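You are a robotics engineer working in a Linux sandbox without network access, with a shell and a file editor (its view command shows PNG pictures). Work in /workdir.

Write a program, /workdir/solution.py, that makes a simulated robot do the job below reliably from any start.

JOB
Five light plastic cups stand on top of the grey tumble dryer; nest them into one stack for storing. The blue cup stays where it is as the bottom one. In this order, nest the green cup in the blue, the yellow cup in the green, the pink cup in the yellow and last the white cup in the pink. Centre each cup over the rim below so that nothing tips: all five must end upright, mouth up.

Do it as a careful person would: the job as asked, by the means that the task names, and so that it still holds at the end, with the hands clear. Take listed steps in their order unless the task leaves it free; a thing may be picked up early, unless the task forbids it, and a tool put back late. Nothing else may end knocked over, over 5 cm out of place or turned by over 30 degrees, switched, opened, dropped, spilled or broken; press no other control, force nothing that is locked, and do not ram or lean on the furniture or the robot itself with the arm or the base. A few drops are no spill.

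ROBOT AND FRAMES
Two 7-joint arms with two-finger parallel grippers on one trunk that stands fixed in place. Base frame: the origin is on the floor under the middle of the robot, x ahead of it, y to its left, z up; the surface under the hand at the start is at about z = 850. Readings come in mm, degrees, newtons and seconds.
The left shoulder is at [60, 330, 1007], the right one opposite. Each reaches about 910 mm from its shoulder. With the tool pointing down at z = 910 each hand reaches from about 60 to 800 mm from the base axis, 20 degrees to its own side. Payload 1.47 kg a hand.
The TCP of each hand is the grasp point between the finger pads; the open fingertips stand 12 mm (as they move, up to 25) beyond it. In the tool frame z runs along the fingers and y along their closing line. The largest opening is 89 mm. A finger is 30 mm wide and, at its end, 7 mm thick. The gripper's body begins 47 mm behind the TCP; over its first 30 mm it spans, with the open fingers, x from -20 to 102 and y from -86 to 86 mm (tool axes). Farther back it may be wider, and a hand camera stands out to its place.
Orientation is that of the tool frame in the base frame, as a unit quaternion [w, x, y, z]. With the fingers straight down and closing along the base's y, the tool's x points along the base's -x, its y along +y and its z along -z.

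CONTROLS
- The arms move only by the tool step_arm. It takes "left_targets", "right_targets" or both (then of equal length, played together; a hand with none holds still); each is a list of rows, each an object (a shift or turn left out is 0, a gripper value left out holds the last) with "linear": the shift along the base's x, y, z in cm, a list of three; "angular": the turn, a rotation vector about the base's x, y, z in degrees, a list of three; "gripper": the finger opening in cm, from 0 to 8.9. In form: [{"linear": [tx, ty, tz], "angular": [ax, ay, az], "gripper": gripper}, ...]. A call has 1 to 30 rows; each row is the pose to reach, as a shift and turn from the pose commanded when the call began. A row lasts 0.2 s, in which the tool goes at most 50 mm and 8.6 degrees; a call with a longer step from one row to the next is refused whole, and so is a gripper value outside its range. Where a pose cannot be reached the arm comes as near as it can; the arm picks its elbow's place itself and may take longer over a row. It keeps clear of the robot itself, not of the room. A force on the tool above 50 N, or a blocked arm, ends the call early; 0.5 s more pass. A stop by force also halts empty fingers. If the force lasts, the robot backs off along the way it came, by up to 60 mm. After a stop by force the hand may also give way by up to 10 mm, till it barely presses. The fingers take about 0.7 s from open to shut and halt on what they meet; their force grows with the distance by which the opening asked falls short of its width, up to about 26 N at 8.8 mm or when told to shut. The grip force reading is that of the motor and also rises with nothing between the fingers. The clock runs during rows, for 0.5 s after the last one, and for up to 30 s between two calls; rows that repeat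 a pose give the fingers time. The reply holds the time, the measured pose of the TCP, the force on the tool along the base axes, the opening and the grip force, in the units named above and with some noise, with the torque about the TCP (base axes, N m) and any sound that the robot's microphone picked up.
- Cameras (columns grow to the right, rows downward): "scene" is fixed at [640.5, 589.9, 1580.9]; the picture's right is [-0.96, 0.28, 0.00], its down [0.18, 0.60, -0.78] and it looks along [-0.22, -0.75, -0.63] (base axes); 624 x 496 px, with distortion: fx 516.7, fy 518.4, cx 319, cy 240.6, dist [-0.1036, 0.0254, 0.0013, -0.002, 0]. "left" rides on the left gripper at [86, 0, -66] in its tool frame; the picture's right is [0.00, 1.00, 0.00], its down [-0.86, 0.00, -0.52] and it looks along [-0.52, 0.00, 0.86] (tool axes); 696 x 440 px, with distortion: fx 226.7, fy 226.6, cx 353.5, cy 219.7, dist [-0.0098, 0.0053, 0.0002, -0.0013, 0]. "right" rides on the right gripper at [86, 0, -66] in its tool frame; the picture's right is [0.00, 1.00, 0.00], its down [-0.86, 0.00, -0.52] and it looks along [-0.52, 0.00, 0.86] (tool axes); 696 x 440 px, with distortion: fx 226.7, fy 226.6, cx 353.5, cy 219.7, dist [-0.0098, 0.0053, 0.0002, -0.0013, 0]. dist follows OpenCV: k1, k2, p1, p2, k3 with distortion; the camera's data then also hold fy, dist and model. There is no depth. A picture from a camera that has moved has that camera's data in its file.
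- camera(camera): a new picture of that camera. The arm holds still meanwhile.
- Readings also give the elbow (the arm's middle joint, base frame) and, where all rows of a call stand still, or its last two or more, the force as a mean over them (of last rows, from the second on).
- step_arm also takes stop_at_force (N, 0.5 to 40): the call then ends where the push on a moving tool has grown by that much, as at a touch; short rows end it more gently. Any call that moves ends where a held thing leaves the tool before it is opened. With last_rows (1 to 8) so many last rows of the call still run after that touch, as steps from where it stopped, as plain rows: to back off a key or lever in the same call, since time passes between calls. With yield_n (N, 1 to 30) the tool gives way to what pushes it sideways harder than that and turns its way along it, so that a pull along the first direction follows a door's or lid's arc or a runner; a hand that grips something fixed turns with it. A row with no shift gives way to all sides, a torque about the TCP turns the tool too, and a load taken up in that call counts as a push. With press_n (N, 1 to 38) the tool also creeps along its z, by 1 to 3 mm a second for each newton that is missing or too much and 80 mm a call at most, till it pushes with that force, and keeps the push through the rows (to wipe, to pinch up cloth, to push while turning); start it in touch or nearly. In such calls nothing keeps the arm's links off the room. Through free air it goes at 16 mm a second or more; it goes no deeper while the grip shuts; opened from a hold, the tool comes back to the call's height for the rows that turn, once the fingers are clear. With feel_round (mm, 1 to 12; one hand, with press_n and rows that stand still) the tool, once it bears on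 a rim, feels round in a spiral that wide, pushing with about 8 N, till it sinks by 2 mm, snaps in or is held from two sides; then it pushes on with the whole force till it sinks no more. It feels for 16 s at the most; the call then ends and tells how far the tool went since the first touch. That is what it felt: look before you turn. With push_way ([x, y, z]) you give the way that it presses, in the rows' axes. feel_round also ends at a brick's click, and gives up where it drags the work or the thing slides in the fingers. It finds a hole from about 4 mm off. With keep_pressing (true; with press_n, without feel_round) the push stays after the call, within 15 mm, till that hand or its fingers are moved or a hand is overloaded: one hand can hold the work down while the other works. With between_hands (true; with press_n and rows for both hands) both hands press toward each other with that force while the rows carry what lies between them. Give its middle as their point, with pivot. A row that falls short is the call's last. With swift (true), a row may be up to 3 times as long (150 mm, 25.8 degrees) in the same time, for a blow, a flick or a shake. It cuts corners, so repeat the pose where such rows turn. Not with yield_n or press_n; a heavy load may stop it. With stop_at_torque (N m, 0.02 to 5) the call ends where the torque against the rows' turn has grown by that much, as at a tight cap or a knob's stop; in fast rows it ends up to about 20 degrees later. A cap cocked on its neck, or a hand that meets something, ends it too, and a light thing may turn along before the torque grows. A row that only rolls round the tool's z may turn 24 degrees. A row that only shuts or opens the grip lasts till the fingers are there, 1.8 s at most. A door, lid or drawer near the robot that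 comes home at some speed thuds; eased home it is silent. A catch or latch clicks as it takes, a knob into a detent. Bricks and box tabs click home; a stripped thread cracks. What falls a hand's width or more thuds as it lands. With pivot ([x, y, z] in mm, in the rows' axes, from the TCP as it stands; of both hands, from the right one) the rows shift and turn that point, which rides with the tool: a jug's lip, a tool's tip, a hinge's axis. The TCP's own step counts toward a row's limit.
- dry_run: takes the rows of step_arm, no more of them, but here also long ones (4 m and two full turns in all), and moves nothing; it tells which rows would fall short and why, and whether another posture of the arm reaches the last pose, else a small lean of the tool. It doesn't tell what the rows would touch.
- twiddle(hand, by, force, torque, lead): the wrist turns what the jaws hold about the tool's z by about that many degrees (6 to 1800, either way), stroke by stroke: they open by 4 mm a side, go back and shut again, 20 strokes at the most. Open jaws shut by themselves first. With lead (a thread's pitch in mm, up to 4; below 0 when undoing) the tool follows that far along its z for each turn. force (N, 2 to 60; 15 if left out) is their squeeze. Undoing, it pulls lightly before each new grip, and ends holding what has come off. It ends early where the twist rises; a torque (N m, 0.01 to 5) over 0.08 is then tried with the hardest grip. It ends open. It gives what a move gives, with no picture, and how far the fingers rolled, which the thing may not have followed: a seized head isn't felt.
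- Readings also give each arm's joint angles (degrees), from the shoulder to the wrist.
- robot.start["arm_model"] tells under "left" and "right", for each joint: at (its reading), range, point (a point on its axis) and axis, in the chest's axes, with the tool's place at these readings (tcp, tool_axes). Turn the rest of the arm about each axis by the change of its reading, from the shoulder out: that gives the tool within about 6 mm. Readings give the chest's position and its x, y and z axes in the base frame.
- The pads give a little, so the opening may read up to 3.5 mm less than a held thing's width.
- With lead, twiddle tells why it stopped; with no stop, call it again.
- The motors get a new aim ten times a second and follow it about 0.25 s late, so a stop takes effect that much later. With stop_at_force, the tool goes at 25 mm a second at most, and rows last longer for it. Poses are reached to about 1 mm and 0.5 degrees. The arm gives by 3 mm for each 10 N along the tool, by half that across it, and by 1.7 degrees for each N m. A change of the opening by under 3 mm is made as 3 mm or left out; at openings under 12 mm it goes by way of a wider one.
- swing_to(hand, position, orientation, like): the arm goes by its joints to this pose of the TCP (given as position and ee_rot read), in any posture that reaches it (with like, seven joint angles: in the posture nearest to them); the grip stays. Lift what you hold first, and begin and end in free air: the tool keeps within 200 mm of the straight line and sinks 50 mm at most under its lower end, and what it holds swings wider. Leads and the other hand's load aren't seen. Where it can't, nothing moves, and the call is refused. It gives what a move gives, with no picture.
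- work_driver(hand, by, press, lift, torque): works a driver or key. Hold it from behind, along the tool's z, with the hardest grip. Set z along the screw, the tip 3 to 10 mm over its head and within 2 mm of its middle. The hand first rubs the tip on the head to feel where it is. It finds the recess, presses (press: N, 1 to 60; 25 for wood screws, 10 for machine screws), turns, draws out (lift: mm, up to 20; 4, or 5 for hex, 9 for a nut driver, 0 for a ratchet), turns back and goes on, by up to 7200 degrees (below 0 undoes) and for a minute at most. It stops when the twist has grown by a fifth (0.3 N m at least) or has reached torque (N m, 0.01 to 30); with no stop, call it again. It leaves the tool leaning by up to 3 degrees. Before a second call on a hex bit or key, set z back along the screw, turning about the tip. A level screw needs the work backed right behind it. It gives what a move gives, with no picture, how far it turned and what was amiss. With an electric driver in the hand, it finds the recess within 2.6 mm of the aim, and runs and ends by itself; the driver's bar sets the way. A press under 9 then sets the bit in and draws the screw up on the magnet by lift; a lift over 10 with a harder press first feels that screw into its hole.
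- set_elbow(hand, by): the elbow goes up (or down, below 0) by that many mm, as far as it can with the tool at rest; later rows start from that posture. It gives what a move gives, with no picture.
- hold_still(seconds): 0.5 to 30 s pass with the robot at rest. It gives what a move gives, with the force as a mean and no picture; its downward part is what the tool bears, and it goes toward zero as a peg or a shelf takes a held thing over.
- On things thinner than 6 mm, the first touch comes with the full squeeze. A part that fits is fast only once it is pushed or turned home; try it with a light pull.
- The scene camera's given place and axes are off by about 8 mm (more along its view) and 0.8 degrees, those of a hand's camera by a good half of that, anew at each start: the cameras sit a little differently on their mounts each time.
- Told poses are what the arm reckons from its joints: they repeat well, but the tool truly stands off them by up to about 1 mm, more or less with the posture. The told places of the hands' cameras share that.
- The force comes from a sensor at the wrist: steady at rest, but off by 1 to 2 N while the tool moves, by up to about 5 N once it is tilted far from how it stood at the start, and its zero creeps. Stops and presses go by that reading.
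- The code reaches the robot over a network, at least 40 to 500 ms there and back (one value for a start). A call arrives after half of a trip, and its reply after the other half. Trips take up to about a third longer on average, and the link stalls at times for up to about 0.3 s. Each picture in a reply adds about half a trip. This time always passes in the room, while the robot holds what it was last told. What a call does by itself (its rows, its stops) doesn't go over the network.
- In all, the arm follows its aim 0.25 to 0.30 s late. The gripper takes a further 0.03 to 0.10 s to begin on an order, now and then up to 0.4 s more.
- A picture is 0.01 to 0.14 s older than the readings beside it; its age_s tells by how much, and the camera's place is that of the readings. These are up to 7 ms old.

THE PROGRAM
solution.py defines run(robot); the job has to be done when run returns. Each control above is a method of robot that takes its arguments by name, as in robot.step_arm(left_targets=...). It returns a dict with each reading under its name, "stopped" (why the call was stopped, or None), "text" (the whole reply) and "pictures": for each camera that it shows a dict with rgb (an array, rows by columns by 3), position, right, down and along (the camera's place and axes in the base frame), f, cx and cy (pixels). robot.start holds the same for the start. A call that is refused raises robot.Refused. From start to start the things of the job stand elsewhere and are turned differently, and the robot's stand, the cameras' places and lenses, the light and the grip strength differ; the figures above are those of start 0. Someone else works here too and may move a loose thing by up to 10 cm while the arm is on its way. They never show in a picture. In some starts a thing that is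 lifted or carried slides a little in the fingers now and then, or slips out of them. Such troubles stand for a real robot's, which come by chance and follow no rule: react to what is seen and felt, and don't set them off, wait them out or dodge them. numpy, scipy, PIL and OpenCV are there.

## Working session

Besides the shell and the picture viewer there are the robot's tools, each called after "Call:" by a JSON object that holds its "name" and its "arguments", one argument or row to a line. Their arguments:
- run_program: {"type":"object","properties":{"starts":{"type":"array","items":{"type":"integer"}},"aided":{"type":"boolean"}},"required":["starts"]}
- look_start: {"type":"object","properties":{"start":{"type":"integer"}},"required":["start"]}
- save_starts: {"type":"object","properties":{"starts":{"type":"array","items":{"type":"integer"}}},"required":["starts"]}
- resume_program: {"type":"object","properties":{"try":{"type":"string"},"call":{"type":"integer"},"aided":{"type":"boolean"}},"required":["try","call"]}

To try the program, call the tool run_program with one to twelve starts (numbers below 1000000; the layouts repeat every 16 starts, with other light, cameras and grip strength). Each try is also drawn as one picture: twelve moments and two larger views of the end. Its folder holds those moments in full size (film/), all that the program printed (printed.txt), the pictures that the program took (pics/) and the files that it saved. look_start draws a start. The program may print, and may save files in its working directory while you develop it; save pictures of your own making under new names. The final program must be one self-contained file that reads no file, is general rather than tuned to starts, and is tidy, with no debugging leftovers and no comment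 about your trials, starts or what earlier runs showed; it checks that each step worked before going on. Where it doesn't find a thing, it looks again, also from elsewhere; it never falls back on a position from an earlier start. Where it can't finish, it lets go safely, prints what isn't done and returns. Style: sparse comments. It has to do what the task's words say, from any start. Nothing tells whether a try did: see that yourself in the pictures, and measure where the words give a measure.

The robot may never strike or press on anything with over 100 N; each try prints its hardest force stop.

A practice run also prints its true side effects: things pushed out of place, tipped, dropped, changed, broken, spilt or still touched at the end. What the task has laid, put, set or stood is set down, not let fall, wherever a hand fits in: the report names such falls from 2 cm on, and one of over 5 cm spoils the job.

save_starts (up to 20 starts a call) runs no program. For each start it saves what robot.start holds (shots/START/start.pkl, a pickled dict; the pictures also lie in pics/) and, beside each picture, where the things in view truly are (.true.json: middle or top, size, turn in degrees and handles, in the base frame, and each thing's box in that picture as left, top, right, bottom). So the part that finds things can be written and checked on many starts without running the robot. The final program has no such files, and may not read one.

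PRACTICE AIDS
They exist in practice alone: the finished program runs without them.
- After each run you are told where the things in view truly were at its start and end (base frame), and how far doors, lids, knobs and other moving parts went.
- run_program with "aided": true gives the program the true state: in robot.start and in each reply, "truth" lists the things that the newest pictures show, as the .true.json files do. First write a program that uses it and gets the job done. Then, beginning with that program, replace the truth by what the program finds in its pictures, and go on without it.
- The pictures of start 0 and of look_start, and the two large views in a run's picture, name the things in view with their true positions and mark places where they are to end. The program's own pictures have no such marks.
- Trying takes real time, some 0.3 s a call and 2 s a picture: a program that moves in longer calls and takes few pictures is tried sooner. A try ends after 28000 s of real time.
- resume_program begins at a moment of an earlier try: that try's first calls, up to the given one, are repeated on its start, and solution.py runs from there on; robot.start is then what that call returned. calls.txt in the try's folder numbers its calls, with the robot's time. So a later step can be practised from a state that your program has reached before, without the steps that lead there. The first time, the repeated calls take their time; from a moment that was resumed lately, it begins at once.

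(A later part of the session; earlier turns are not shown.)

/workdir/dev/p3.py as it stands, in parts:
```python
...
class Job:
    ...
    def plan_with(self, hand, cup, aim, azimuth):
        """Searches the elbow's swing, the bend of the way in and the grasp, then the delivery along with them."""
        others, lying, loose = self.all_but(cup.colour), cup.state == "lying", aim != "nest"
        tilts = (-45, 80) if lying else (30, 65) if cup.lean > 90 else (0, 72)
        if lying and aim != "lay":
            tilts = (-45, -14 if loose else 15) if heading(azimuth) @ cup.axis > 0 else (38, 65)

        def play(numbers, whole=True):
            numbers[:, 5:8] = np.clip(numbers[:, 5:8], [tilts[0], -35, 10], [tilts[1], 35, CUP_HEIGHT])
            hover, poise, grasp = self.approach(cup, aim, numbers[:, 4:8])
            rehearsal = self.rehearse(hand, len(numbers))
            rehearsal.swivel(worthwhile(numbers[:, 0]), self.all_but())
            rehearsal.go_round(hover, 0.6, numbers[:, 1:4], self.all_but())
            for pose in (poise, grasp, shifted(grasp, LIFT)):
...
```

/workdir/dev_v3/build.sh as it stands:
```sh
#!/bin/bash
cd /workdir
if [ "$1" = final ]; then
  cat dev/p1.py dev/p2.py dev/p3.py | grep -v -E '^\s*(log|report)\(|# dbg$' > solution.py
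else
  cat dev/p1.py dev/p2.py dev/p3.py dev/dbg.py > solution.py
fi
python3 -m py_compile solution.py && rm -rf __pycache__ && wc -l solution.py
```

```bash
cd /workdir && for s in 2 7; do echo "=== $s"; grep -E "SETBACK|slip|find|INJECT|depth|REFUSED|TEXT|gripped|STOP|carry|set down" runs/022_start$s/log.txt | grep -v "changed by as much" | cut -c1-190; done
```

```text
=== 2
[0 0s] find white 0.88 (array([ 623.5, -169.6, 850. ]), 'standing', array([-0., 0., 1.]))
[31 69s] gripped 72.3 69.2
[35 71s] carry nest [-67.7 36.8 -8.5 -4. 538.7 44.4] [1.3] [105. 46. 29. 269. 351. 157. 65. 40.]
[37 78s] TEXT thud
[37 78s] INJECT drop green [509.9 114.2 978. ]
[37 78s] SETBACK the left hand was stopped: injected drop
[45 88s] find green 0.92 (array([457.4, 84.2, 880.1]), 'lying', array([-0.8, -0.6, 0.1]))
[57 117s] gripped 73.6 69.2
[58 119s] STOP stopped in row 5 (left hand): the held thing left the tool; the commanded pose is now the at [394.7, 45.3, 946.4] [400.4, -262.7, 1288.6] grip before (18.2, 0.0)
[58 119s] SETBACK the left hand was stopped: stopped in row 5 (left hand): the held thing left the tool; the commanded pose is now the measured one
[66 132s] find green 0.93 (array([451. , 61.6, 880. ]), 'lying', array([-0.9, -0.5, 0.1]))
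[75 171s] gripped 71.0 67.1
[79 173s] SETBACK the green cup has slid too far in the fingers
[79 173s] carry lay [-167.5 37.4 114.6 143.8 546.4 -78.9] [8.1] [279. 33. 26. 70. 286. 54. 39. 37.]
[87 189s] set down [0.1 0. 0.8]
[107 231s] gripped 73.6 69.2
[111 233s] carry nest [ 98.9 -27.2 23.4 -23.1 537.4 37.7] [0.3] [ 75. 38. 32. 283. 305. 107. 29. 40.]
[123 255s] depth 34.3 True
[140 286s] gripped 73.3 69.2
[144 288s] carry nest [ 39.5 -12.4 -38. 1.5 538.6 38. ] [1.] [272. 45. 29. 179. 282. 123. 37. 40.]
[146 293s] INJECT drop yellow [456.6 -26.3 989.7]
[146 293s] SETBACK the right hand was stopped: injected drop
[154 303s] find yellow 0.92 (array([419.9, -51.1, 880.1]), 'lying', array([-1. , -0.1, 0.1]))
[166 335s] gripped 73.6 69.2
[170 337s] slip? [ 1.3 0.4 -0.9] [1. 1.2 8.2] True
[170 337s] carry nest [ 89.4 17.7 15.1 -25.7 538.6 37.8] [1.] [122. 36. 42. 237. 268. 143. 37. 40.]
[175 346s] slip? [ 0.6 -3. 0.9] [-1.4 -0.6 -0. ] True
[182 359s] depth 36.3 True
[201 392s] gripped 72.0 69.2
[205 394s] carry nest [ 76.7 -34.7 -51.2 98.6 539.1 38.2] [1.7] [179. 68. 35. 183. 342. 89. 72. 40.]
[207 401s] TEXT thud
[207 401s] INJECT drop pink [ 518.9 -43.5 1083.1]
[207 401s] SETBACK the right hand was stopped: injected drop
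[215 411s] find pink 0.78 (array([611.5, -51.5, 880.1]), 'lying', array([1. , 0.1, 0.1]))
[226 438s] gripped 73.3 69.2
[230 440s] slip? [ 0.1 -0.9 1. ] [-0.2 -1.3 2.8] False
[230 440s] carry nest [ 99. -40.6 -11.8 -188.6 539. 38. ] [2.5] [ 60. 72. 24. 232. 292. 82. 48. 32.]
[235 449s] slip? [ 1. -0.2 -1.7] [ 1.7 -1.7 -0. ] True
[240 455s] slip? [ 0.2 -1.9 -0.4] [ 2.2 -1.6 -0.1] True
[246 465s] depth 37.1 True
[262 496s] gripped 71.7 69.2
[266 498s] carry nest [ 71.6 35.6 -72.1 98.3 538.5 37.1] [2.9] [107. 78. 33. 176. 323. 35. 65. 39.]
[268 503s] TEXT thud
[268 503s] INJECT drop white [ 553.7 -97.9 1070.6]
[268 503s] SETBACK the right hand was stopped: injected drop
[276 513s] find white 0.93 (array([702.9, -68.4, 880.1]), 'lying', array([0.8, 0.5, 0.1]))
[288 563s] gripped 67.5 64.0
[292 565s] SETBACK the white cup has slid too far in the fingers
[292 565s] carry lay [ -34.2 12.2 7.8 6.7 546.1 -119.4] [0.] [ 83. 29. 59. 301. 282. 30. 63. 38.]
[293 569s] STOP stopped in row 6 (right hand): the held thing left the tool; the commanded pose is now the at [397.0, 264.0, 1285.3] [689.9, -72.1, 946.0] grip before (0.0, 18.4)
[293 569s] SETBACK the right hand was stopped: stopped in row 6 (right hand): the held thing left the tool; the commanded pose is now the measured one
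[301 580s] find white 0.86 (array([715.8, -59.4, 880.1]), 'lying', array([1. , 0.2, 0.1]))
[310 627s] gripped 67.8 63.8
[314 628s] SETBACK the white cup has slid too far in the fingers
[314 628s] carry lay [ -56.5 7.3 -4.5 -5.3 558. -103.1] [0.] [ 97. 30. 38. 284. 312. 50. 73. 38.]
[322 643s] set down [ 0.2 -0.1 -0.4]
[339 680s] gripped 73.3 69.2
[343 682s] carry nest [ 72.3 1.4 19.1 47.9 538.5 37.2] [2.2] [136. 52. 39. 195. 318. 123. 36. 36.]
[348 692s] slip? [-0.4 -1.4 0.1] [-0. -2.1 -0. ] False
[355 705s] depth 36.5 True
=== 7
[0 0s] find white 0.82 (array([ 649.6, -293. , 850. ]), 'standing', array([0., 0., 1.]))
[29 64s] gripped 72.8 69.2
[33 66s] carry nest [-47.1 -6.1 22.8 28.5 595.6 33.7] [0.7] [258. 73. 32. 289. 346. 96. 65. 40.]
[34 69s] INJECT drop green [535.5 141.8 935. ]
[34 69s] SETBACK the left hand was stopped: injected drop
[42 79s] find green 0.91 (array([550.2, 174.8, 880. ]), 'lying', array([0.9, 0.4, 0.1]))
[51 104s] gripped 72.4 69.2
[55 106s] carry nest [-98. 9.3 9. 62.8 595.7 33.6] [0.5] [ 67. 55. 34. 369. 303. 97. 48. 34.]
[67 129s] depth 36.7 True
[84 160s] gripped 72.8 69.2
[88 162s] carry nest [-11.6 -27.1 -15.3 -28.5 595.8 34.3] [1.2] [295. 60. 29. 222. 329. 102. 52. 40.]
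[89 165s] INJECT drop yellow [462. 40.6 938.5]
[89 165s] SETBACK the left hand was stopped: injected drop
[97 175s] find yellow 0.86 (array([503.5, 73.3, 880.1]), 'lying', array([0.8, 0.6, 0.1]))
[106 223s] gripped 64.0 60.3
[110 225s] carry lay [ -46.9 -100.7 58.7 -10.2 434.6 -8.2] [2.4] [226. 31. 25. 86. 331. 132. 64. 39.]
[118 240s] set down [-0.1 -0. -0.3]
[135 274s] gripped 73.2 69.2
[139 276s] carry nest [ 8.1 7.3 -14. 15.4 595.9 34.4] [0.9] [295. 30. 33. 187. 305. 194. 35. 39.]
[141 283s] STOP stopped in row 7 (right hand): the held thing left the tool; the commanded pose is now the at [398.5, 268.3, 1286.3] [454.6, -4.3, 1049.2] grip before (0.0, 18.9)
[141 283s] SETBACK the right hand was stopped: stopped in row 7 (right hand): the held thing left the tool; the commanded pose is now the measured one
[149 294s] find yellow 0.95 (array([555. , -66.4, 880. ]), 'lying', array([ 0.9, -0.4, 0.1]))
[160 324s] gripped 72.8 69.2
[161 326s] STOP stopped in row 5 (right hand): the held thing left the tool; the commanded pose is now the at [398.6, 268.4, 1286.3] [621.8, -99.3, 946.4] grip before (0.1, 18.0)
[161 326s] SETBACK the right hand was stopped: stopped in row 5 (right hand): the held thing left the tool; the commanded pose is now the measured one
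[169 337s] find yellow 0.95 (array([570.4, -92.3, 880.1]), 'lying', array([ 0.9, -0.4, 0.1]))
[178 365s] gripped 72.8 69.2
[182 367s] carry nest [ 9.9 -58.8 -2.4 31.8 596. 34.3] [0.8] [186. 45. 32. 190. 297. 134. 29. 31.]
[187 375s] slip? [-1. 0.4 0.5] [-3.6 -1.3 -0.1] True
[194 388s] depth 36.4 True
[214 422s] gripped 72.8 69.2
[218 424s] carry nest [-88.8 25.1 27. -5.8 595.5 34.2] [1.6] [ 75. 46. 31. 268. 283. 43. 48. 39.]
[219 428s] INJECT drop pink [712.2 177.6 915.1]
[219 428s] SETBACK the left hand was stopped: injected drop
[229 441s] find pink 0.84 (array([778.2, 226.6, 880.1]), 'lying', array([0.9, 0.3, 0.1]))
[240 476s] gripped 66.8 61.6
[241 478s] STOP stopped in row 5 (left hand): the held thing left the tool; the commanded pose is now the at [795.5, 231.0, 946.9] [396.4, -264.0, 1294.2] grip before (16.6, 0.1)
[241 478s] SETBACK the left hand was stopped: stopped in row 5 (left hand): the held thing left the tool; the commanded pose is now the measured one
[249 490s] find pink 0.92 (array([827.4, 178.1, 880.1]), 'lying', array([0.4, 0.9, 0.1]))
[260 531s] gripped 66.4 62.4
[264 532s] slip? [-0.3 3.3 -1.3] [-1.1 0.5 -1.1] False
[264 532s] carry lay [-96.3 -98.8 158. 0.6 439.1 -78. ] [5.3] [ 44. 30. 27. 115. 296. 61. 44. 33.]
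[272 551s] set down [ 0.1 -0.4 0.4]
[289 585s] gripped 73.6 69.2
[293 587s] slip? [ 0.3 0.1 -0.2] [ 0.8 -0.1 0.4] False
[293 587s] carry nest [ 28. 21.8 5.2 -21.3 595. 34.1] [1.2] [323. 36. 32. 95. 310. 113. 26. 40.]
[298 596s] slip? [-0.9 -0.5 -1.3] [-3.2 -0.7 -0.1] True
[309 612s] depth 35.6 True
[328 645s] gripped 73.2 69.2
[329 647s] STOP stopped in row 6 (right hand): the held thing left the tool; the commanded pose is now the at [400.3, 270.0, 1290.2] [650.8, -291.8, 983.5] grip before (0.1, 18.7)
[329 647s] SETBACK the right hand was stopped: stopped in row 6 (right hand): the held thing left the tool; the commanded pose is now the measured one
[337 657s] find white 0.91 (array([ 653.2, -290.3, 850. ]), 'standing', array([-0., 0., 1.]))
[347 679s] gripped 72.8 69.2
[348 681s] STOP stopped in row 6 (right hand): the held thing left the tool; the commanded pose is now the at [400.1, 270.2, 1290.3] [652.7, -290.3, 984.6] grip before (0.1, 18.5)
[348 681s] SETBACK the right hand was stopped: stopped in row 6 (right hand): the held thing left the tool; the commanded pose is now the measured one
[356 692s] find white 0.96 (array([ 671.5, -275.4, 880. ]), 'lying', array([0.9, 0.4, 0.1]))
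[369 735s] gripped 72.4 69.2
[373 737s] carry nest [ 12.1 -43.7 30.7 -26.6 595. 34.3] [4.7] [ 84. 41. 20. 157. 279. 105. 24. 36.]
[375 746s] TEXT thud
[375 746s] INJECT drop white [ 435.3 -0.4 1130.8]
[375 746s] SETBACK the right hand was stopped: injected drop
[383 756s] find white 0.88 (array([528.5, 87.8, 880.1]), 'lying', array([0.7, 0.7, 0.1]))
[392 795s] gripped 71.6 69.2
[396 797s] carry nest [-101.6 60.4 79.7 -55.6 594.9 34.3] [3.4] [ 48. 54. 26. 297. 265. 30. 63. 37.]
[408 820s] depth 36.7 False
```

View /workdir/runs/022_start2/film.png

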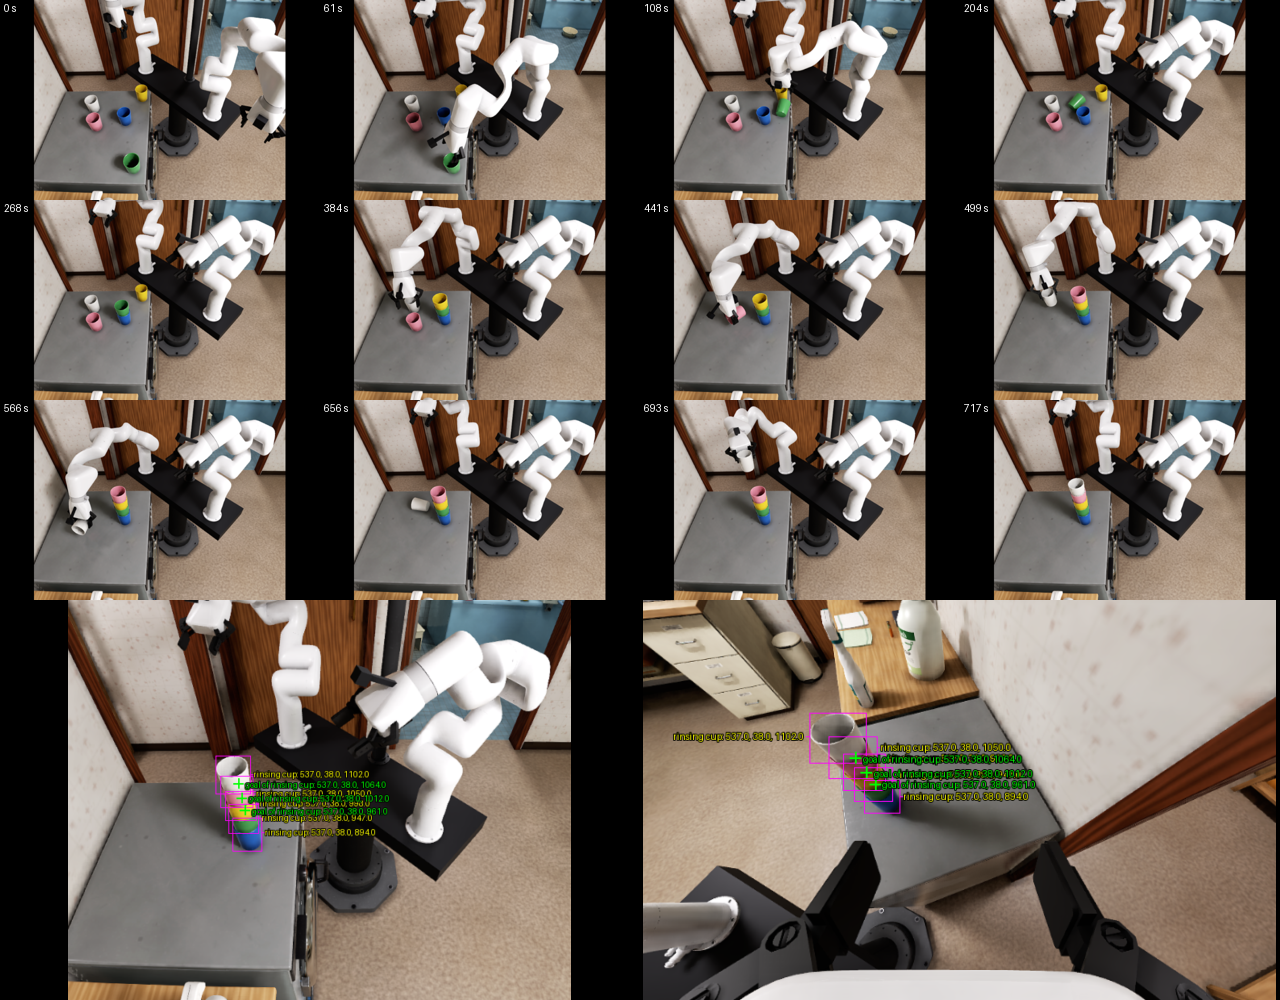

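```bash
cd /workdir && for s in 3 4 10 13; do echo "=== $s"; grep -E "INJECT|depth|TEXT|STOP|set down|slid" runs/022_start$s/log.txt | grep -v "changed by as much" | cut -c1-110; done; ls runs/022_start2 | grep -v obs; cat runs/022_start2/printed.txt | head -30; grep -l -i "dropped" -r runs --include=*.txt --include=*.json | head
```

```text
=== 3
[34 66s] INJECT drop green [667.9 226.7 909.9]
[68 117s] depth 35.5 True
[91 149s] TEXT thud
[91 149s] INJECT drop yellow [499.9 -17.3 955.4]
[121 222s] set down [ 0. 0.2 -0.4]
[156 278s] depth 35.5 True
[178 313s] INJECT drop pink [738.1 98.5 921.2]
[207 368s] set down [ 0.5 -0.4 1. ]
[245 426s] depth 35.3 True
[267 455s] INJECT drop white [537. -66.2 909.7]
[302 523s] depth 37.1 False
=== 4
[39 86s] TEXT thud
[39 86s] INJECT drop green [566. 61.4 976.1]
[68 172s] set down [ 0.9 -0.8 0.9]
[91 223s] STOP stopped in row 13 (left hand): the held thing left the tool; the commanded pose is now the at [
[130 297s] depth 34.0 True
[152 338s] INJECT drop yellow [499.2 87.5 946.2]
[175 388s] SETBACK the yellow cup has slid too far in the fingers
[183 404s] set down [ 0.2 -0.2 -1. ]
[219 469s] depth 35.3 True
[246 520s] INJECT drop pink [ 525.2 -130.6 1051. ]
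[281 591s] depth 37.6 False
[305 633s] INJECT drop white [ 488.5 -160.5 978.7]
[340 718s] depth 34.4 True
=== 10
[34 66s] INJECT drop green [722.4 78.4 913.8]
[66 139s] set down [ 0.4 -0. 1.5]
[99 200s] depth 36.2 True
[123 238s] TEXT thud
[123 238s] INJECT drop yellow [ 641.5 -66.6 1029.9]
[157 301s] depth 35.0 True
[182 340s] TEXT thud
[182 340s] INJECT drop pink [ 766.3 -143.2 986. ]
[212 399s] set down [0.7 0.6 1.9]
[245 450s] depth 35.5 True
[274 493s] TEXT thud
[274 493s] INJECT drop white [ 618.4 -91.3 1049.8]
[294 542s] STOP stopped in row 5 (right hand): the held thing left the tool; the commanded pose is now the at 
[329 611s] depth 35.0 True
=== 13
[35 68s] TEXT thud
[35 68s] INJECT drop green [ 666.4 -109.5 977.9]
[68 124s] depth 36.2 True
[95 164s] INJECT drop yellow [ 628.6 -183.7 928.7]
[121 209s] STOP stopped in row 11 (right hand): the held thing left the tool; the commanded pose is now th at 
[154 272s] depth 35.8 True
[177 310s] STOP stopped in row 9 (left hand): the held thing left the tool; the commanded pose is now the at [
[198 364s] INJECT drop pink [729.9 86.7 940.5]
[230 435s] set down [-0.1 0.3 0.6]
[267 492s] depth 36.7 True
[290 525s] INJECT drop white [ 686.5 -222. 916. ]
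[316 586s] SETBACK the white cup has slid too far in the fingers
[324 598s] set down [0.5 0.1 0.8]
[357 650s] depth 34.9 True
calls.txt
film
film.png
log.txt
pics
printed.txt
solution.py
Trying again: the left hand was stopped: injected drop.
Trying again: the left hand was stopped: stopped in row 5 (left hand): the held thing left the tool; the commanded pose is now the measured one.
Trying again: the green cup has slid too far in the fingers.
Trying again: the right hand was stopped: injected drop.
Trying again: the right hand was stopped: injected drop.
Trying again: the right hand was stopped: injected drop.
Trying again: the white cup has slid too far in the fingers.
Trying again: the right hand was stopped: stopped in row 6 (right hand): the held thing left the tool; the commanded pose is now the measured one.
Trying again: the white cup has slid too far in the fingers.
The five cups are nested.
```

```bash
cd /workdir && cat > solution.py <<'E'
def run(robot):
    robot.hold_still(seconds=1)
E
sed -n '34,40p;56,60p;84,92p;120,128p' runs/022_start2/calls.txt | cut -c1-170
```

```text
34 71.9 s camera
35 72.2 s camera
36 75.1 s step_arm
37 77.7 s step_arm
38 79.3 s step_arm
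39 81.1 s step_arm
40 82.5 s step_arm
56 115.4 s step_arm
57 117.4 s step_arm
58 119.4 s step_arm
59 121.2 s step_arm
60 123.0 s step_arm
84 182.2 s camera
85 184.0 s step_arm
86 185.7 s step_arm
87 188.6 s step_arm
88 190.4 s step_arm
89 192.2 s step_arm
90 193.6 s step_arm
91 198.3 s step_arm
92 202.5 s step_arm
120 248.1 s camera
121 248.4 s camera
122 250.1 s step_arm
123 255.0 s step_arm
124 256.8 s step_arm
125 258.6 s step_arm
126 260.2 s step_arm
127 263.6 s step_arm
128 266.9 s step_arm
```

Call:
{"name": "resume_program", "arguments": {
  "try": "022_start2",
  "call": 130,
  "aided": true
}}

```text
start 2: the program ran to its end; ended at 269 s after 1 calls; force stops 0; side effects: none; picture: runs/023_start2/film.png
truly, at the start (base frame, mm): rinsing cup middle [681.0, 286.0, 894.0], turned 83.0 degrees; rinsing cup middle [538.0, 45.0, 894.0], turned -160.0 degrees; rinsing cup middle [354.0, -24.0, 894.0], turned -19.0 degrees; rinsing cup middle [678.0, -43.0, 894.0], turned -156.0 degrees; rinsing cup middle [617.0, -168.0, 894.0], turned 23.0 degrees
truly, at the end (base frame, mm): rinsing cup middle [538.0, 38.0, 948.0], turned -65.0 degrees; rinsing cup middle [538.0, 38.0, 894.0], turned -155.0 degrees; rinsing cup middle [352.0, -25.0, 894.0], turned -20.0 degrees; rinsing cup middle [678.0, -43.0, 894.0], turned -156.0 degrees; rinsing cup middle [617.0, -168.0, 894.0], turned 23.0 degrees
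truly, parts that move: tumble dryer program dial turns from 0 (shut) to 315 (open) degrees: -0 at the start, -0 to -0 on the way, -0 at the end; tumble dryer power button slides from 0 (shut) to 2 (open) mm: -0 at the start, -0 to -0 on the way, -0 at the end; tumble dryer start button slides from 0 (shut) to 2 (open) mm: -0 at the start, -0 to -0 on the way, -0 at the end; tumble dryer water tank slides from 0 (shut) to 200 (open) mm: 0 at the start, 0 to 0 on the way, 0 at the end
```

Call:
{"name": "resume_program", "arguments": {
  "try": "022_start2",
  "call": 255,
  "aided": true
}}

```text
start 2: the program ran to its end; ended at 485 s after 1 calls; force stops 0; side effects: cup tipped; picture: runs/024_start2/film.png
truly, at the start (base frame, mm): rinsing cup middle [681.0, 286.0, 894.0], turned 83.0 degrees; rinsing cup middle [538.0, 45.0, 894.0], turned -160.0 degrees; rinsing cup middle [354.0, -24.0, 894.0], turned -19.0 degrees; rinsing cup middle [678.0, -43.0, 894.0], turned -156.0 degrees; rinsing cup middle [617.0, -168.0, 894.0], turned 23.0 degrees
truly, at the end (base frame, mm): rinsing cup middle [539.0, 35.0, 948.0], turned -52.0 degrees; rinsing cup middle [539.0, 35.0, 894.0], turned -142.0 degrees; rinsing cup middle [539.0, 35.0, 1001.0], turned -120.0 degrees; rinsing cup middle [615.0, -99.0, 883.0], turned 78.0 degrees; rinsing cup middle [617.0, -172.0, 894.0], turned 26.0 degrees
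truly, parts that move: tumble dryer program dial turns from 0 (shut) to 315 (open) degrees: -0 at the start, -0 to -0 on the way, -0 at the end; tumble dryer water tank slides from 0 (shut) to 200 (open) mm: 0 at the start, 0 to 0 on the way, 0 at the end
```

Call:
{"name": "resume_program", "arguments": {
  "try": "022_start2",
  "call": 330,
  "aided": true
}}

```text
start 2: the program ran to its end; ended at 657 s after 1 calls; force stops 0; side effects: cup tipped; soap cup was dropped, not set down; cup was dropped, not set down; picture: runs/025_start2/film.png
truly, at the start (base frame, mm): rinsing cup middle [681.0, 286.0, 894.0], turned 83.0 degrees; rinsing cup middle [538.0, 45.0, 894.0], turned -160.0 degrees; rinsing cup middle [354.0, -24.0, 894.0], turned -19.0 degrees; rinsing cup middle [678.0, -43.0, 894.0], turned -156.0 degrees; rinsing cup middle [617.0, -168.0, 894.0], turned 23.0 degrees
truly, at the end (base frame, mm): rinsing cup middle [539.0, 35.0, 948.0], turned -52.0 degrees; rinsing cup middle [539.0, 35.0, 894.0], turned -142.0 degrees; rinsing cup middle [539.0, 35.0, 1001.0], turned -120.0 degrees; rinsing cup middle [835.0, 121.0, 884.0], turned -132.0 degrees; rinsing cup middle [531.0, -102.0, 894.0], turned -15.0 degrees
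truly, parts that move: tumble dryer program dial turns from 0 (shut) to 315 (open) degrees: -0 at the start, -0 to -0 on the way, -0 at the end; tumble dryer water tank slides from 0 (shut) to 200 (open) mm: 0 at the start, 0 to 0 on the way, 0 at the end
```

Call:
{"name": "resume_program", "arguments": {
  "try": "022_start2",
  "call": 363,
  "aided": true
}}

```text
start 2: the program ran to its end; ended at 716 s after 1 calls; force stops 0; side effects: cup tipped; soap cup was dropped, not set down; cup was dropped, not set down; picture: runs/026_start2/film.png
truly, at the start (base frame, mm): rinsing cup middle [681.0, 286.0, 894.0], turned 83.0 degrees; rinsing cup middle [538.0, 45.0, 894.0], turned -160.0 degrees; rinsing cup middle [354.0, -24.0, 894.0], turned -19.0 degrees; rinsing cup middle [678.0, -43.0, 894.0], turned -156.0 degrees; rinsing cup middle [617.0, -168.0, 894.0], turned 23.0 degrees
truly, at the end (base frame, mm): rinsing cup middle [539.0, 35.0, 948.0], turned -52.0 degrees; rinsing cup middle [539.0, 35.0, 894.0], turned -142.0 degrees; rinsing cup middle [539.0, 35.0, 1001.0], turned -120.0 degrees; rinsing cup middle [835.0, 121.0, 884.0], turned -132.0 degrees; rinsing cup middle [531.0, -102.0, 894.0], turned -15.0 degrees
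truly, parts that move: tumble dryer program dial turns from 0 (shut) to 315 (open) degrees: -0 at the start, -0 to -0 on the way, -0 at the end
```

Call:
{"name": "resume_program", "arguments": {
  "try": "022_start2",
  "call": 272,
  "aided": true
}}

```text
start 2: the program ran to its end; ended at 511 s after 1 calls; force stops 0; side effects: cup tipped; soap cup was dropped, not set down; cup was dropped, not set down; picture: runs/027_start2/film.png
truly, at the start (base frame, mm): rinsing cup middle [681.0, 286.0, 894.0], turned 83.0 degrees; rinsing cup middle [538.0, 45.0, 894.0], turned -160.0 degrees; rinsing cup middle [354.0, -24.0, 894.0], turned -19.0 degrees; rinsing cup middle [678.0, -43.0, 894.0], turned -156.0 degrees; rinsing cup middle [617.0, -168.0, 894.0], turned 23.0 degrees
truly, at the end (base frame, mm): rinsing cup middle [539.0, 35.0, 948.0], turned -52.0 degrees; rinsing cup middle [539.0, 35.0, 894.0], turned -142.0 degrees; rinsing cup middle [539.0, 35.0, 1001.0], turned -120.0 degrees; rinsing cup middle [835.0, 121.0, 884.0], turned -132.0 degrees; rinsing cup middle [548.0, -113.0, 894.0], turned -5.0 degrees
truly, parts that move: tumble dryer program dial turns from 0 (shut) to 315 (open) degrees: -0 at the start, -0 to -0 on the way, -0 at the end
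```

Call:
{"name": "resume_program", "arguments": {
  "try": "022_start2",
  "call": 266,
  "aided": true
}}

```text
start 2: the program ran to its end; ended at 500 s after 1 calls; force stops 0; side effects: cup tipped; soap cup is still touched; picture: runs/028_start2/film.png
truly, at the start (base frame, mm): rinsing cup middle [681.0, 286.0, 894.0], turned 83.0 degrees; rinsing cup middle [538.0, 45.0, 894.0], turned -160.0 degrees; rinsing cup middle [354.0, -24.0, 894.0], turned -19.0 degrees; rinsing cup middle [678.0, -43.0, 894.0], turned -156.0 degrees; rinsing cup middle [617.0, -168.0, 894.0], turned 23.0 degrees
truly, at the end (base frame, mm): rinsing cup middle [539.0, 35.0, 948.0], turned -52.0 degrees; rinsing cup middle [539.0, 35.0, 894.0], turned -142.0 degrees; rinsing cup middle [539.0, 35.0, 1001.0], turned -120.0 degrees; rinsing cup middle [615.0, -99.0, 883.0], turned 78.0 degrees; rinsing cup middle [617.0, -172.0, 954.0], turned 25.0 degrees; tumble dryer program dial middle [474.0, 183.0, 776.0], turned to -0.0 degrees (shut 0.0, open 315.0)
truly, parts that move: tumble dryer program dial turns from 0 (shut) to 315 (open) degrees: -0 at the start, -0 to -0 on the way, -0 at the end
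```

```bash
cd /workdir && sed -i 's/tilts = (-45, -14 if loose else 15)/tilts = (-45, -14 if loose else 7)/' dev/p3.py && grep -n "if loose else 7" dev/p3.py && export OMP_NUM_THREADS=1 && (timeout 500 python3 dev/t_plan.py lie 0 1 3 5 6 7 8 9 11 > /tmp/a.txt 2>&1 &) ; timeout 500 python3 dev/t_plan.py lie 13 14 17 18 23 24 25 26 27 28 > /tmp/b.txt 2>&1; sleep 20; cat /tmp/a.txt /tmp/b.txt; dev/build.sh && (echo "SEED = 1"; cat dev/inj_drop.py) >> solution.py && python3 -m py_compile solution.py
```

```text
372:            tilts = (-45, -14 if loose else 7) if heading(azimuth) @ cup.axis > 0 else (38, 65)
0 white [443. -43.] 293 nest/r t-9 r2 h74 z28 m27 risk2 | 7
1 yellow [716. -93.] 112 lay/r t-1 r8 h27 z8 m22 risk4 | nest/r t-16 r1 h74 z27 m34 risk1 | 46
3 white [ 563. -164.] 34 nest/r t-2 r1 h74 z51 m31 risk2 | 5
5 pink [ 695. -259.] 19 nest/r t1 r-10 h74 z237 m21 risk16 | 10
6 yellow [ 561. -142.] 355 nest/r t-2 r1 h74 z18 m31 risk1 | 5
7 white [ 638. -215.] 108 nest/r t-2 r-1 h74 z42 m31 risk2 | 5
8 pink [745.  65.] 313 lay/l t30 r-1 h68 z23 m31 risk1 | nest/l t-2 r-2 h74 z19 m31 risk2 | 43
9 yellow [436. -41.] 258 nest/r t-4 r-0 h74 z16 m31 risk1 | 5
13 white [ 813. -242.] 28 lay/r t20 r-0 h84 z2 m26 risk1 | nest/r t-5 r2 h74 z23 m34 risk3 | 13
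14 green [693. 113.] 233 nest/l t7 r9 h74 z57 m18 risk8 | 8
17 pink [729. 158.] 77 nest/l t7 r-5 h74 z85 m17 risk34 | 7
18 white [589. -80.] 349 nest/r t-5 r3 h74 z98 m31 risk2 | 8
23 green [568. 155.] 235 nest/l t7 r-0 h74 z22 m23 risk3 | 8
24 yellow [462. -18.] 267 nest/l t-1 r3 h74 z30 m30 risk1 | 5
25 pink [836. -42.] 1 lay/r t24 r19 h73 z18 m6 risk24 | nest/r t-3 r2 h74 z38 m32 risk1 | 24
26 white [ 773. -147.] 293 nest/r t0 r13 h74 z44 m16 risk8 | 11
27 green [815.  39.] 335 lay/l t31 r-2 h14 z96 m26 risk3 | nest/r t-4 r1 h74 z21 m32 risk0 | 28
28 pink [756.  28.] 18 nest/l t7 r-23 h74 z18 m0 risk27 | 10
1350 solution.py
```

Call:
{"name": "run_program", "arguments": {
  "starts": [5,6,9,11,14,15],
  "aided": true
}}

```text
start 5: the program ran to its end; ended at 784 s after 431 calls; force stops 0; side effects: none; picture: runs/029_start5/film.png
truly, at the start (base frame, mm): rinsing cup middle [798.0, 74.0, 894.0], turned -133.0 degrees; rinsing cup middle [550.0, -71.0, 894.0], turned -12.0 degrees; rinsing cup middle [410.0, 31.0, 894.0], turned -82.0 degrees; rinsing cup middle [832.0, -342.0, 894.0], turned 37.0 degrees; rinsing cup middle [472.0, -267.0, 894.0], turned -153.0 degrees
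truly, at the end (base frame, mm): rinsing cup middle [551.0, -69.0, 945.0], turned -147.0 degrees; rinsing cup middle [551.0, -69.0, 894.0], turned -12.0 degrees; rinsing cup middle [551.0, -69.0, 998.0], turned -135.0 degrees; rinsing cup middle [551.0, -69.0, 1050.0], turned 111.0 degrees; rinsing cup middle [551.0, -69.0, 1102.0], turned 38.0 degrees
truly, parts that move: tumble dryer program dial turns from 0 (shut) to 315 (open) degrees: -0 at the start, -0 to -0 on the way, -0 at the end; tumble dryer power button slides from 0 (shut) to 2 (open) mm: -0 at the start, -0 to -0 on the way, -0 at the end; tumble dryer start button slides from 0 (shut) to 2 (open) mm: -0 at the start, -0 to -0 on the way, -0 at the end; tumble dryer water tank slides from 0 (shut) to 200 (open) mm: 0 at the start, 0 to 0 on the way, 0 at the end; spray bottle trigger turns from 0 (shut) to 20 (open) degrees: -0 at the start, -0 to -0 on the way, -0 at the end; refill pump slides from 0 (shut) to 30 (open) mm: -0 at the start, -0 to -0 on the way, -0 at the end
Trying again: the left hand was stopped: injected drop.
Trying again: the right hand was stopped: stopped in row 5 (right hand): the held thing left the tool; the commanded pose is now the measured one.
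Trying again: the right hand was stopped: stopped in row 14 (right hand): the held thing left the tool; the commanded pose is now the measured one.
Trying again: the right hand was stopped: injected drop.
Trying again: the right hand was stopped: injected drop.
Trying again: the right hand was stopped: stopped in row 6 (right hand): the held thing left the tool; the commanded pose is now the measured one.
Trying again: the left hand was stopped: injected drop.
Trying again: the left hand was stopped: stopped in row 18 (left hand): the held thing left the tool; the commanded pose is now the measured one.
Trying again: the right hand was stopped: stopped in row 7 (right hand): the held thing left the tool; the commanded pose is now the measured one.
The five cups are nested.

start 6: the program ran to its end; ended at 553 s after 245 calls; force stops 1, the hardest at 61 N; side effects: none; picture: runs/029_start6/film.png
truly, at the start (base frame, mm): rinsing cup middle [556.0, 144.0, 894.0], turned 45.0 degrees; rinsing cup middle [736.0, 100.0, 894.0], turned 85.0 degrees; rinsing cup middle [576.0, -226.0, 894.0], turned 172.0 degrees; rinsing cup middle [843.0, 210.0, 894.0], turned -124.0 degrees; rinsing cup middle [834.0, -118.0, 894.0], turned 14.0 degrees; spray bottle trigger middle [650.0, 436.0, 1075.0], turned to -0.0 degrees (shut 0.0, open 20.0)
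truly, at the end (base frame, mm): rinsing cup middle [734.0, 104.0, 945.0], turned 62.0 degrees; rinsing cup middle [734.0, 103.0, 894.0], turned 89.0 degrees; rinsing cup middle [735.0, 105.0, 999.0], turned 179.0 degrees; rinsing cup middle [843.0, 210.0, 894.0], turned -124.0 degrees; rinsing cup middle [834.0, -118.0, 894.0], turned 14.0 degrees; spray bottle trigger middle [650.0, 436.0, 1075.0], turned to -0.0 degrees (shut 0.0, open 20.0); spray bottle middle [650.0, 400.0, 985.0], turned -90.0 degrees
truly, parts that move: spray bottle trigger turns from 0 (shut) to 20 (open) degrees: -0 at the start, -0 to -0 on the way, -0 at the end; tumble dryer water tank slides from 0 (shut) to 200 (open) mm: 0 at the start, 0 to 0 on the way, 0 at the end; tumble dryer program dial turns from 0 (shut) to 315 (open) degrees: -0 at the start, -0 to -0 on the way, -0 at the end; tumble dryer power button slides from 0 (shut) to 2 (open) mm: -0 at the start, -0 to -0 on the way, -0 at the end; tumble dryer start button slides from 0 (shut) to 2 (open) mm: -0 at the start, -0 to -0 on the way, -0 at the end; refill pump slides from 0 (shut) to 30 (open) mm: -0 at the start, -0 to -0 on the way, -0 at the end
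Trying again: the left hand was stopped: injected drop.
Trying again: neither hand has a free way with the green cup.
Trying again: neither hand has a free way with the green cup.
Trying again: the right hand was stopped: stopped in row 7 (right hand): the held thing left the tool; the commanded pose is now the measured one.
Trying again: the right hand was stopped: injected drop.
Trying again: neither hand has a free way with the pink cup.
Trying again: the left hand was stopped: stopped in row 2 (left hand): the force on the tool passed its limit at 61 N (the readings are from after the stop); the commanded pose is now the measured one.
Trying again: neither hand has a free way with the pink cup.
Trying again: neither hand has a free way with the pink cup.
Trying again: neither hand has a free way with the pink cup.
Trying again: neither hand has a free way with the pink cup.
Trying again: neither hand has a free way with the pink cup.
Trying again: neither hand has a free way with the pink cup.
Trying again: neither hand has a free way with the pink cup.
Trying again: neither hand has a free way with the pink cup.
Trying again: neither hand has a free way with the pink cup.
Trying again: neither hand has a free way with the pink cup.
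Trying again: neither hand has a free way with the pink cup.
Trying again: neither hand has a free way with the pink cup.
Trying again: neither hand has a free way with the pink cup.
Trying again: neither hand has a free way with the pink cup.
Trying again: neither hand has a free way with the pink cup.
Trying again: neither hand has a free way with the pink cup.
Trying again: neither hand has a free way with the pink cup.
Trying again: neither hand has a free way with the pink cup.
Trying again: neither hand has a free way with the pink cup.
Trying again: neither hand has a free way with the pink cup.
Trying again: neither hand has a free way with the pink cup.
Trying again: neither hand has a free way with the pink cup.
Trying again: neither hand has a free way with the pink cup.
Trying again: neither hand has a free way with the pink cup.
Not done, too many attempts failed. Not nested: pink, white.

start 9: the program ran to its end; ended at 359 s after 163 calls; force stops 0; side effects: yellow cup tipped; picture: runs/029_start9/film.png
truly, at the start (base frame, mm): rinsing cup middle [780.0, 61.0, 894.0], turned 168.0 degrees; rinsing cup middle [650.0, -39.0, 894.0], turned -151.0 degrees; rinsing cup middle [489.0, 20.0, 894.0], turned -108.0 degrees; rinsing cup middle [825.0, -94.0, 894.0], turned 161.0 degrees; rinsing cup middle [472.0, -295.0, 894.0], turned 140.0 degrees
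truly, at the end (base frame, mm): rinsing cup middle [655.0, -42.0, 948.0], turned 172.0 degrees; rinsing cup middle [655.0, -42.0, 894.0], turned -152.0 degrees; rinsing cup middle [-213.0, 210.0, 34.0], turned 176.0 degrees; rinsing cup middle [825.0, -94.0, 894.0], turned 161.0 degrees; rinsing cup middle [472.0, -295.0, 894.0], turned 140.0 degrees
truly, parts that move: tumble dryer power button slides from 0 (shut) to 2 (open) mm: -0 at the start, -0 to -0 on the way, -0 at the end; tumble dryer program dial turns from 0 (shut) to 315 (open) degrees: -0 at the start, -0 to -0 on the way, -0 at the end; tumble dryer start button slides from 0 (shut) to 2 (open) mm: -0 at the start, -0 to -0 on the way, -0 at the end; tumble dryer water tank slides from 0 (shut) to 200 (open) mm: 0 at the start, 0 to 0 on the way, 0 at the end; spray bottle trigger turns from 0 (shut) to 20 (open) degrees: -0 at the start, -0 to -0 on the way, -0 at the end
Trying again: the left hand was stopped: injected drop.
Trying again: the left hand was stopped: injected drop.
Not done, the yellow cup is not to be found. Not nested: yellow, pink, white.

start 11: the program ran to its end; ended at 437 s after 117 calls; force stops 0; side effects: green cup tipped; picture: runs/029_start11/film.png
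truly, at the start (base frame, mm): rinsing cup middle [798.0, 18.0, 894.0], turned 162.0 degrees; rinsing cup middle [654.0, -86.0, 894.0], turned 148.0 degrees; rinsing cup middle [575.0, 35.0, 894.0], turned -39.0 degrees; rinsing cup middle [814.0, -213.0, 894.0], turned -4.0 degrees; rinsing cup middle [377.0, -345.0, 894.0], turned -66.0 degrees
truly, at the end (base frame, mm): rinsing cup middle [728.0, -66.0, 884.0], turned 179.0 degrees; rinsing cup middle [654.0, -86.0, 894.0], turned 148.0 degrees; rinsing cup middle [575.0, 35.0, 894.0], turned -39.0 degrees; rinsing cup middle [814.0, -213.0, 894.0], turned -4.0 degrees; rinsing cup middle [377.0, -345.0, 894.0], turned -66.0 degrees
truly, parts that move: tumble dryer program dial turns from 0 (shut) to 315 (open) degrees: -0 at the start, -0 to -0 on the way, -0 at the end; tumble dryer power button slides from 0 (shut) to 2 (open) mm: -0 at the start, -0 to -0 on the way, -0 at the end; tumble dryer start button slides from 0 (shut) to 2 (open) mm: -0 at the start, -0 to -0 on the way, -0 at the end; tumble dryer water tank slides from 0 (shut) to 200 (open) mm: 0 at the start, 0 to 0 on the way, 0 at the end; spray bottle trigger turns from 0 (shut) to 20 (open) degrees: -0 at the start, -0 to -0 on the way, -0 at the end
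Trying again: the left hand was stopped: injected drop.
Trying again: neither hand has a free way with the green cup.
Trying again: neither hand has a free way with the green cup.
Trying again: neither hand has a free way with the green cup.
Trying again: neither hand has a free way with the green cup.
Trying again: neither hand has a free way with the green cup.
Trying again: neither hand has a free way with the green cup.
Trying again: neither hand has a free way with the green cup.
Trying again: neither hand has a free way with the green cup.
Trying again: neither hand has a free way with the green cup.
Trying again: neither hand has a free way with the green cup.
Trying again: neither hand has a free way with the green cup.
Trying again: neither hand has a free way with the green cup.
Trying again: neither hand has a free way with the green cup.
Trying again: neither hand has a free way with the green cup.
Trying again: neither hand has a free way with the green cup.
Trying again: neither hand has a free way with the green cup.
Trying again: neither hand has a free way with the green cup.
Trying again: neither hand has a free way with the green cup.
Trying again: neither hand has a free way with the green cup.
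Trying again: neither hand has a free way with the green cup.
Trying again: neither hand has a free way with the green cup.
Trying again: neither hand has a free way with the green cup.
Trying again: neither hand has a free way with the green cup.
Trying again: neither hand has a free way with the green cup.
Not done, too many attempts failed. Not nested: green, yellow, pink, white.

start 14: the program ran to its end; ended at 244 s after 149 calls; force stops 0; side effects: cup tipped; picture: runs/029_start14/film.png
truly, at the start (base frame, mm): rinsing cup middle [713.0, 184.0, 894.0], turned 40.0 degrees; rinsing cup middle [630.0, -15.0, 894.0], turned -176.0 degrees; rinsing cup middle [489.0, -99.0, 894.0], turned 120.0 degrees; rinsing cup middle [769.0, 19.0, 894.0], turned 55.0 degrees; rinsing cup middle [678.0, -179.0, 894.0], turned -43.0 degrees; tumble dryer start button middle [367.0, -77.0, 760.0], slid to -0.0 (shut 0.0, open 2.0)
truly, at the end (base frame, mm): rinsing cup middle [654.0, -7.0, 946.0], turned 13.0 degrees; rinsing cup middle [654.0, -7.0, 894.0], turned -164.0 degrees; rinsing cup middle [653.0, -7.0, 1000.0], turned -130.0 degrees; rinsing cup middle [902.0, 75.0, 884.0], turned 53.0 degrees; rinsing cup middle [678.0, -179.0, 894.0], turned -43.0 degrees; spray bottle middle [955.0, 318.0, 985.0], turned -135.0 degrees; tumble dryer water tank middle [733.0, 184.0, 768.0], slid to 0.0 (shut 0.0, open 200.0); tumble dryer program dial middle [545.0, 113.0, 776.0], turned to -0.0 degrees (shut 0.0, open 315.0)
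truly, parts that move: tumble dryer start button slides from 0 (shut) to 2 (open) mm: -0 at the start, -0 to -0 on the way, -0 at the end; tumble dryer program dial turns from 0 (shut) to 315 (open) degrees: -0 at the start, -0 to -0 on the way, -0 at the end; tumble dryer water tank slides from 0 (shut) to 200 (open) mm: 0 at the start, 0 to 0 on the way, 0 at the end; spray bottle trigger turns from 0 (shut) to 20 (open) degrees: -0 at the start, -0 to -0 on the way, -0 at the end
Trying again: the left hand was stopped: injected drop.
Trying again: the right hand was stopped: injected drop.
Trying again: the left hand was stopped: injected drop.
Trying again: the left hand has no free way.
Trying again: the left hand has no free way.
Trying again: the left hand has no free way.
Trying again: the left hand has no free way.
Trying again: the left hand has no free way.
Trying again: the left hand has no free way.
Trying again: the left hand has no free way.
Trying again: the left hand has no free way.
Trying again: the left hand has no free way.
Trying again: the left hand has no free way.
Trying again: the left hand has no free way.
Trying again: the left hand has no free way.
Trying again: the left hand has no free way.
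Trying again: the left hand has no free way.
Trying again: the left hand has no free way.
Trying again: the left hand has no free way.
Trying again: the left hand has no free way.
Trying again: the left hand has no free way.
Trying again: the left hand has no free way.
Trying again: the left hand has no free way.
Trying again: the left hand has no free way.
Trying again: the left hand has no free way.
Trying again: the left hand has no free way.
Trying again: the left hand has no free way.
Trying again: the left hand has no free way.
Not done, too many attempts failed. Not nested: pink, white.

start 15: the program ran to its end; ended at 396 s after 112 calls; force stops 0; side effects: green cup tipped; cup was pushed out of place; picture: runs/029_start15/film.png
truly, at the start (base frame, mm): rinsing cup middle [725.0, 223.0, 894.0], turned -53.0 degrees; rinsing cup middle [676.0, -37.0, 894.0], turned -145.0 degrees; rinsing cup middle [496.0, -45.0, 894.0], turned 64.0 degrees; rinsing cup middle [834.0, -62.0, 894.0], turned 88.0 degrees; rinsing cup middle [631.0, -242.0, 894.0], turned 30.0 degrees
truly, at the end (base frame, mm): rinsing cup middle [562.0, -74.0, 883.0], turned -24.0 degrees; rinsing cup middle [674.0, -47.0, 894.0], turned -102.0 degrees; rinsing cup middle [496.0, -45.0, 894.0], turned 64.0 degrees; rinsing cup middle [834.0, -62.0, 894.0], turned 88.0 degrees; rinsing cup middle [631.0, -242.0, 894.0], turned 30.0 degrees
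truly, parts that move: tumble dryer program dial turns from 0 (shut) to 315 (open) degrees: -0 at the start, -0 to -0 on the way, -0 at the end; tumble dryer water tank slides from 0 (shut) to 200 (open) mm: 0 at the start, 0 to 0 on the way, 0 at the end; spray bottle trigger turns from 0 (shut) to 20 (open) degrees: -0 at the start, -0 to -0 on the way, -0 at the end
Trying again: the left hand was stopped: injected drop.
Trying again: neither hand has a free way with the green cup.
Trying again: neither hand has a free way with the green cup.
Trying again: neither hand has a free way with the green cup.
Trying again: neither hand has a free way with the green cup.
Trying again: neither hand has a free way with the green cup.
Trying again: neither hand has a free way with the green cup.
Trying again: neither hand has a free way with the green cup.
Trying again: neither hand has a free way with the green cup.
Trying again: neither hand has a free way with the green cup.
Trying again: neither hand has a free way with the green cup.
Trying again: neither hand has a free way with the green cup.
Trying again: neither hand has a free way with the green cup.
Trying again: neither hand has a free way with the green cup.
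Trying again: neither hand has a free way with the green cup.
Trying again: neither hand has a free way with the green cup.
Trying again: neither hand has a free way with the green cup.
Trying again: neither hand has a free way with the green cup.
Trying again: neither hand has a free way with the green cup.
Trying again: neither hand has a free way with the green cup.
Trying again: neither hand has a free way with the green cup.
Trying again: neither hand has a free way with the green cup.
Trying again: neither hand has a free way with the green cup.
Trying again: neither hand has a free way with the green cup.
Trying again: neither hand has a free way with the green cup.
Not done, too many attempts failed. Not nested: green, yellow, pink, white.
```

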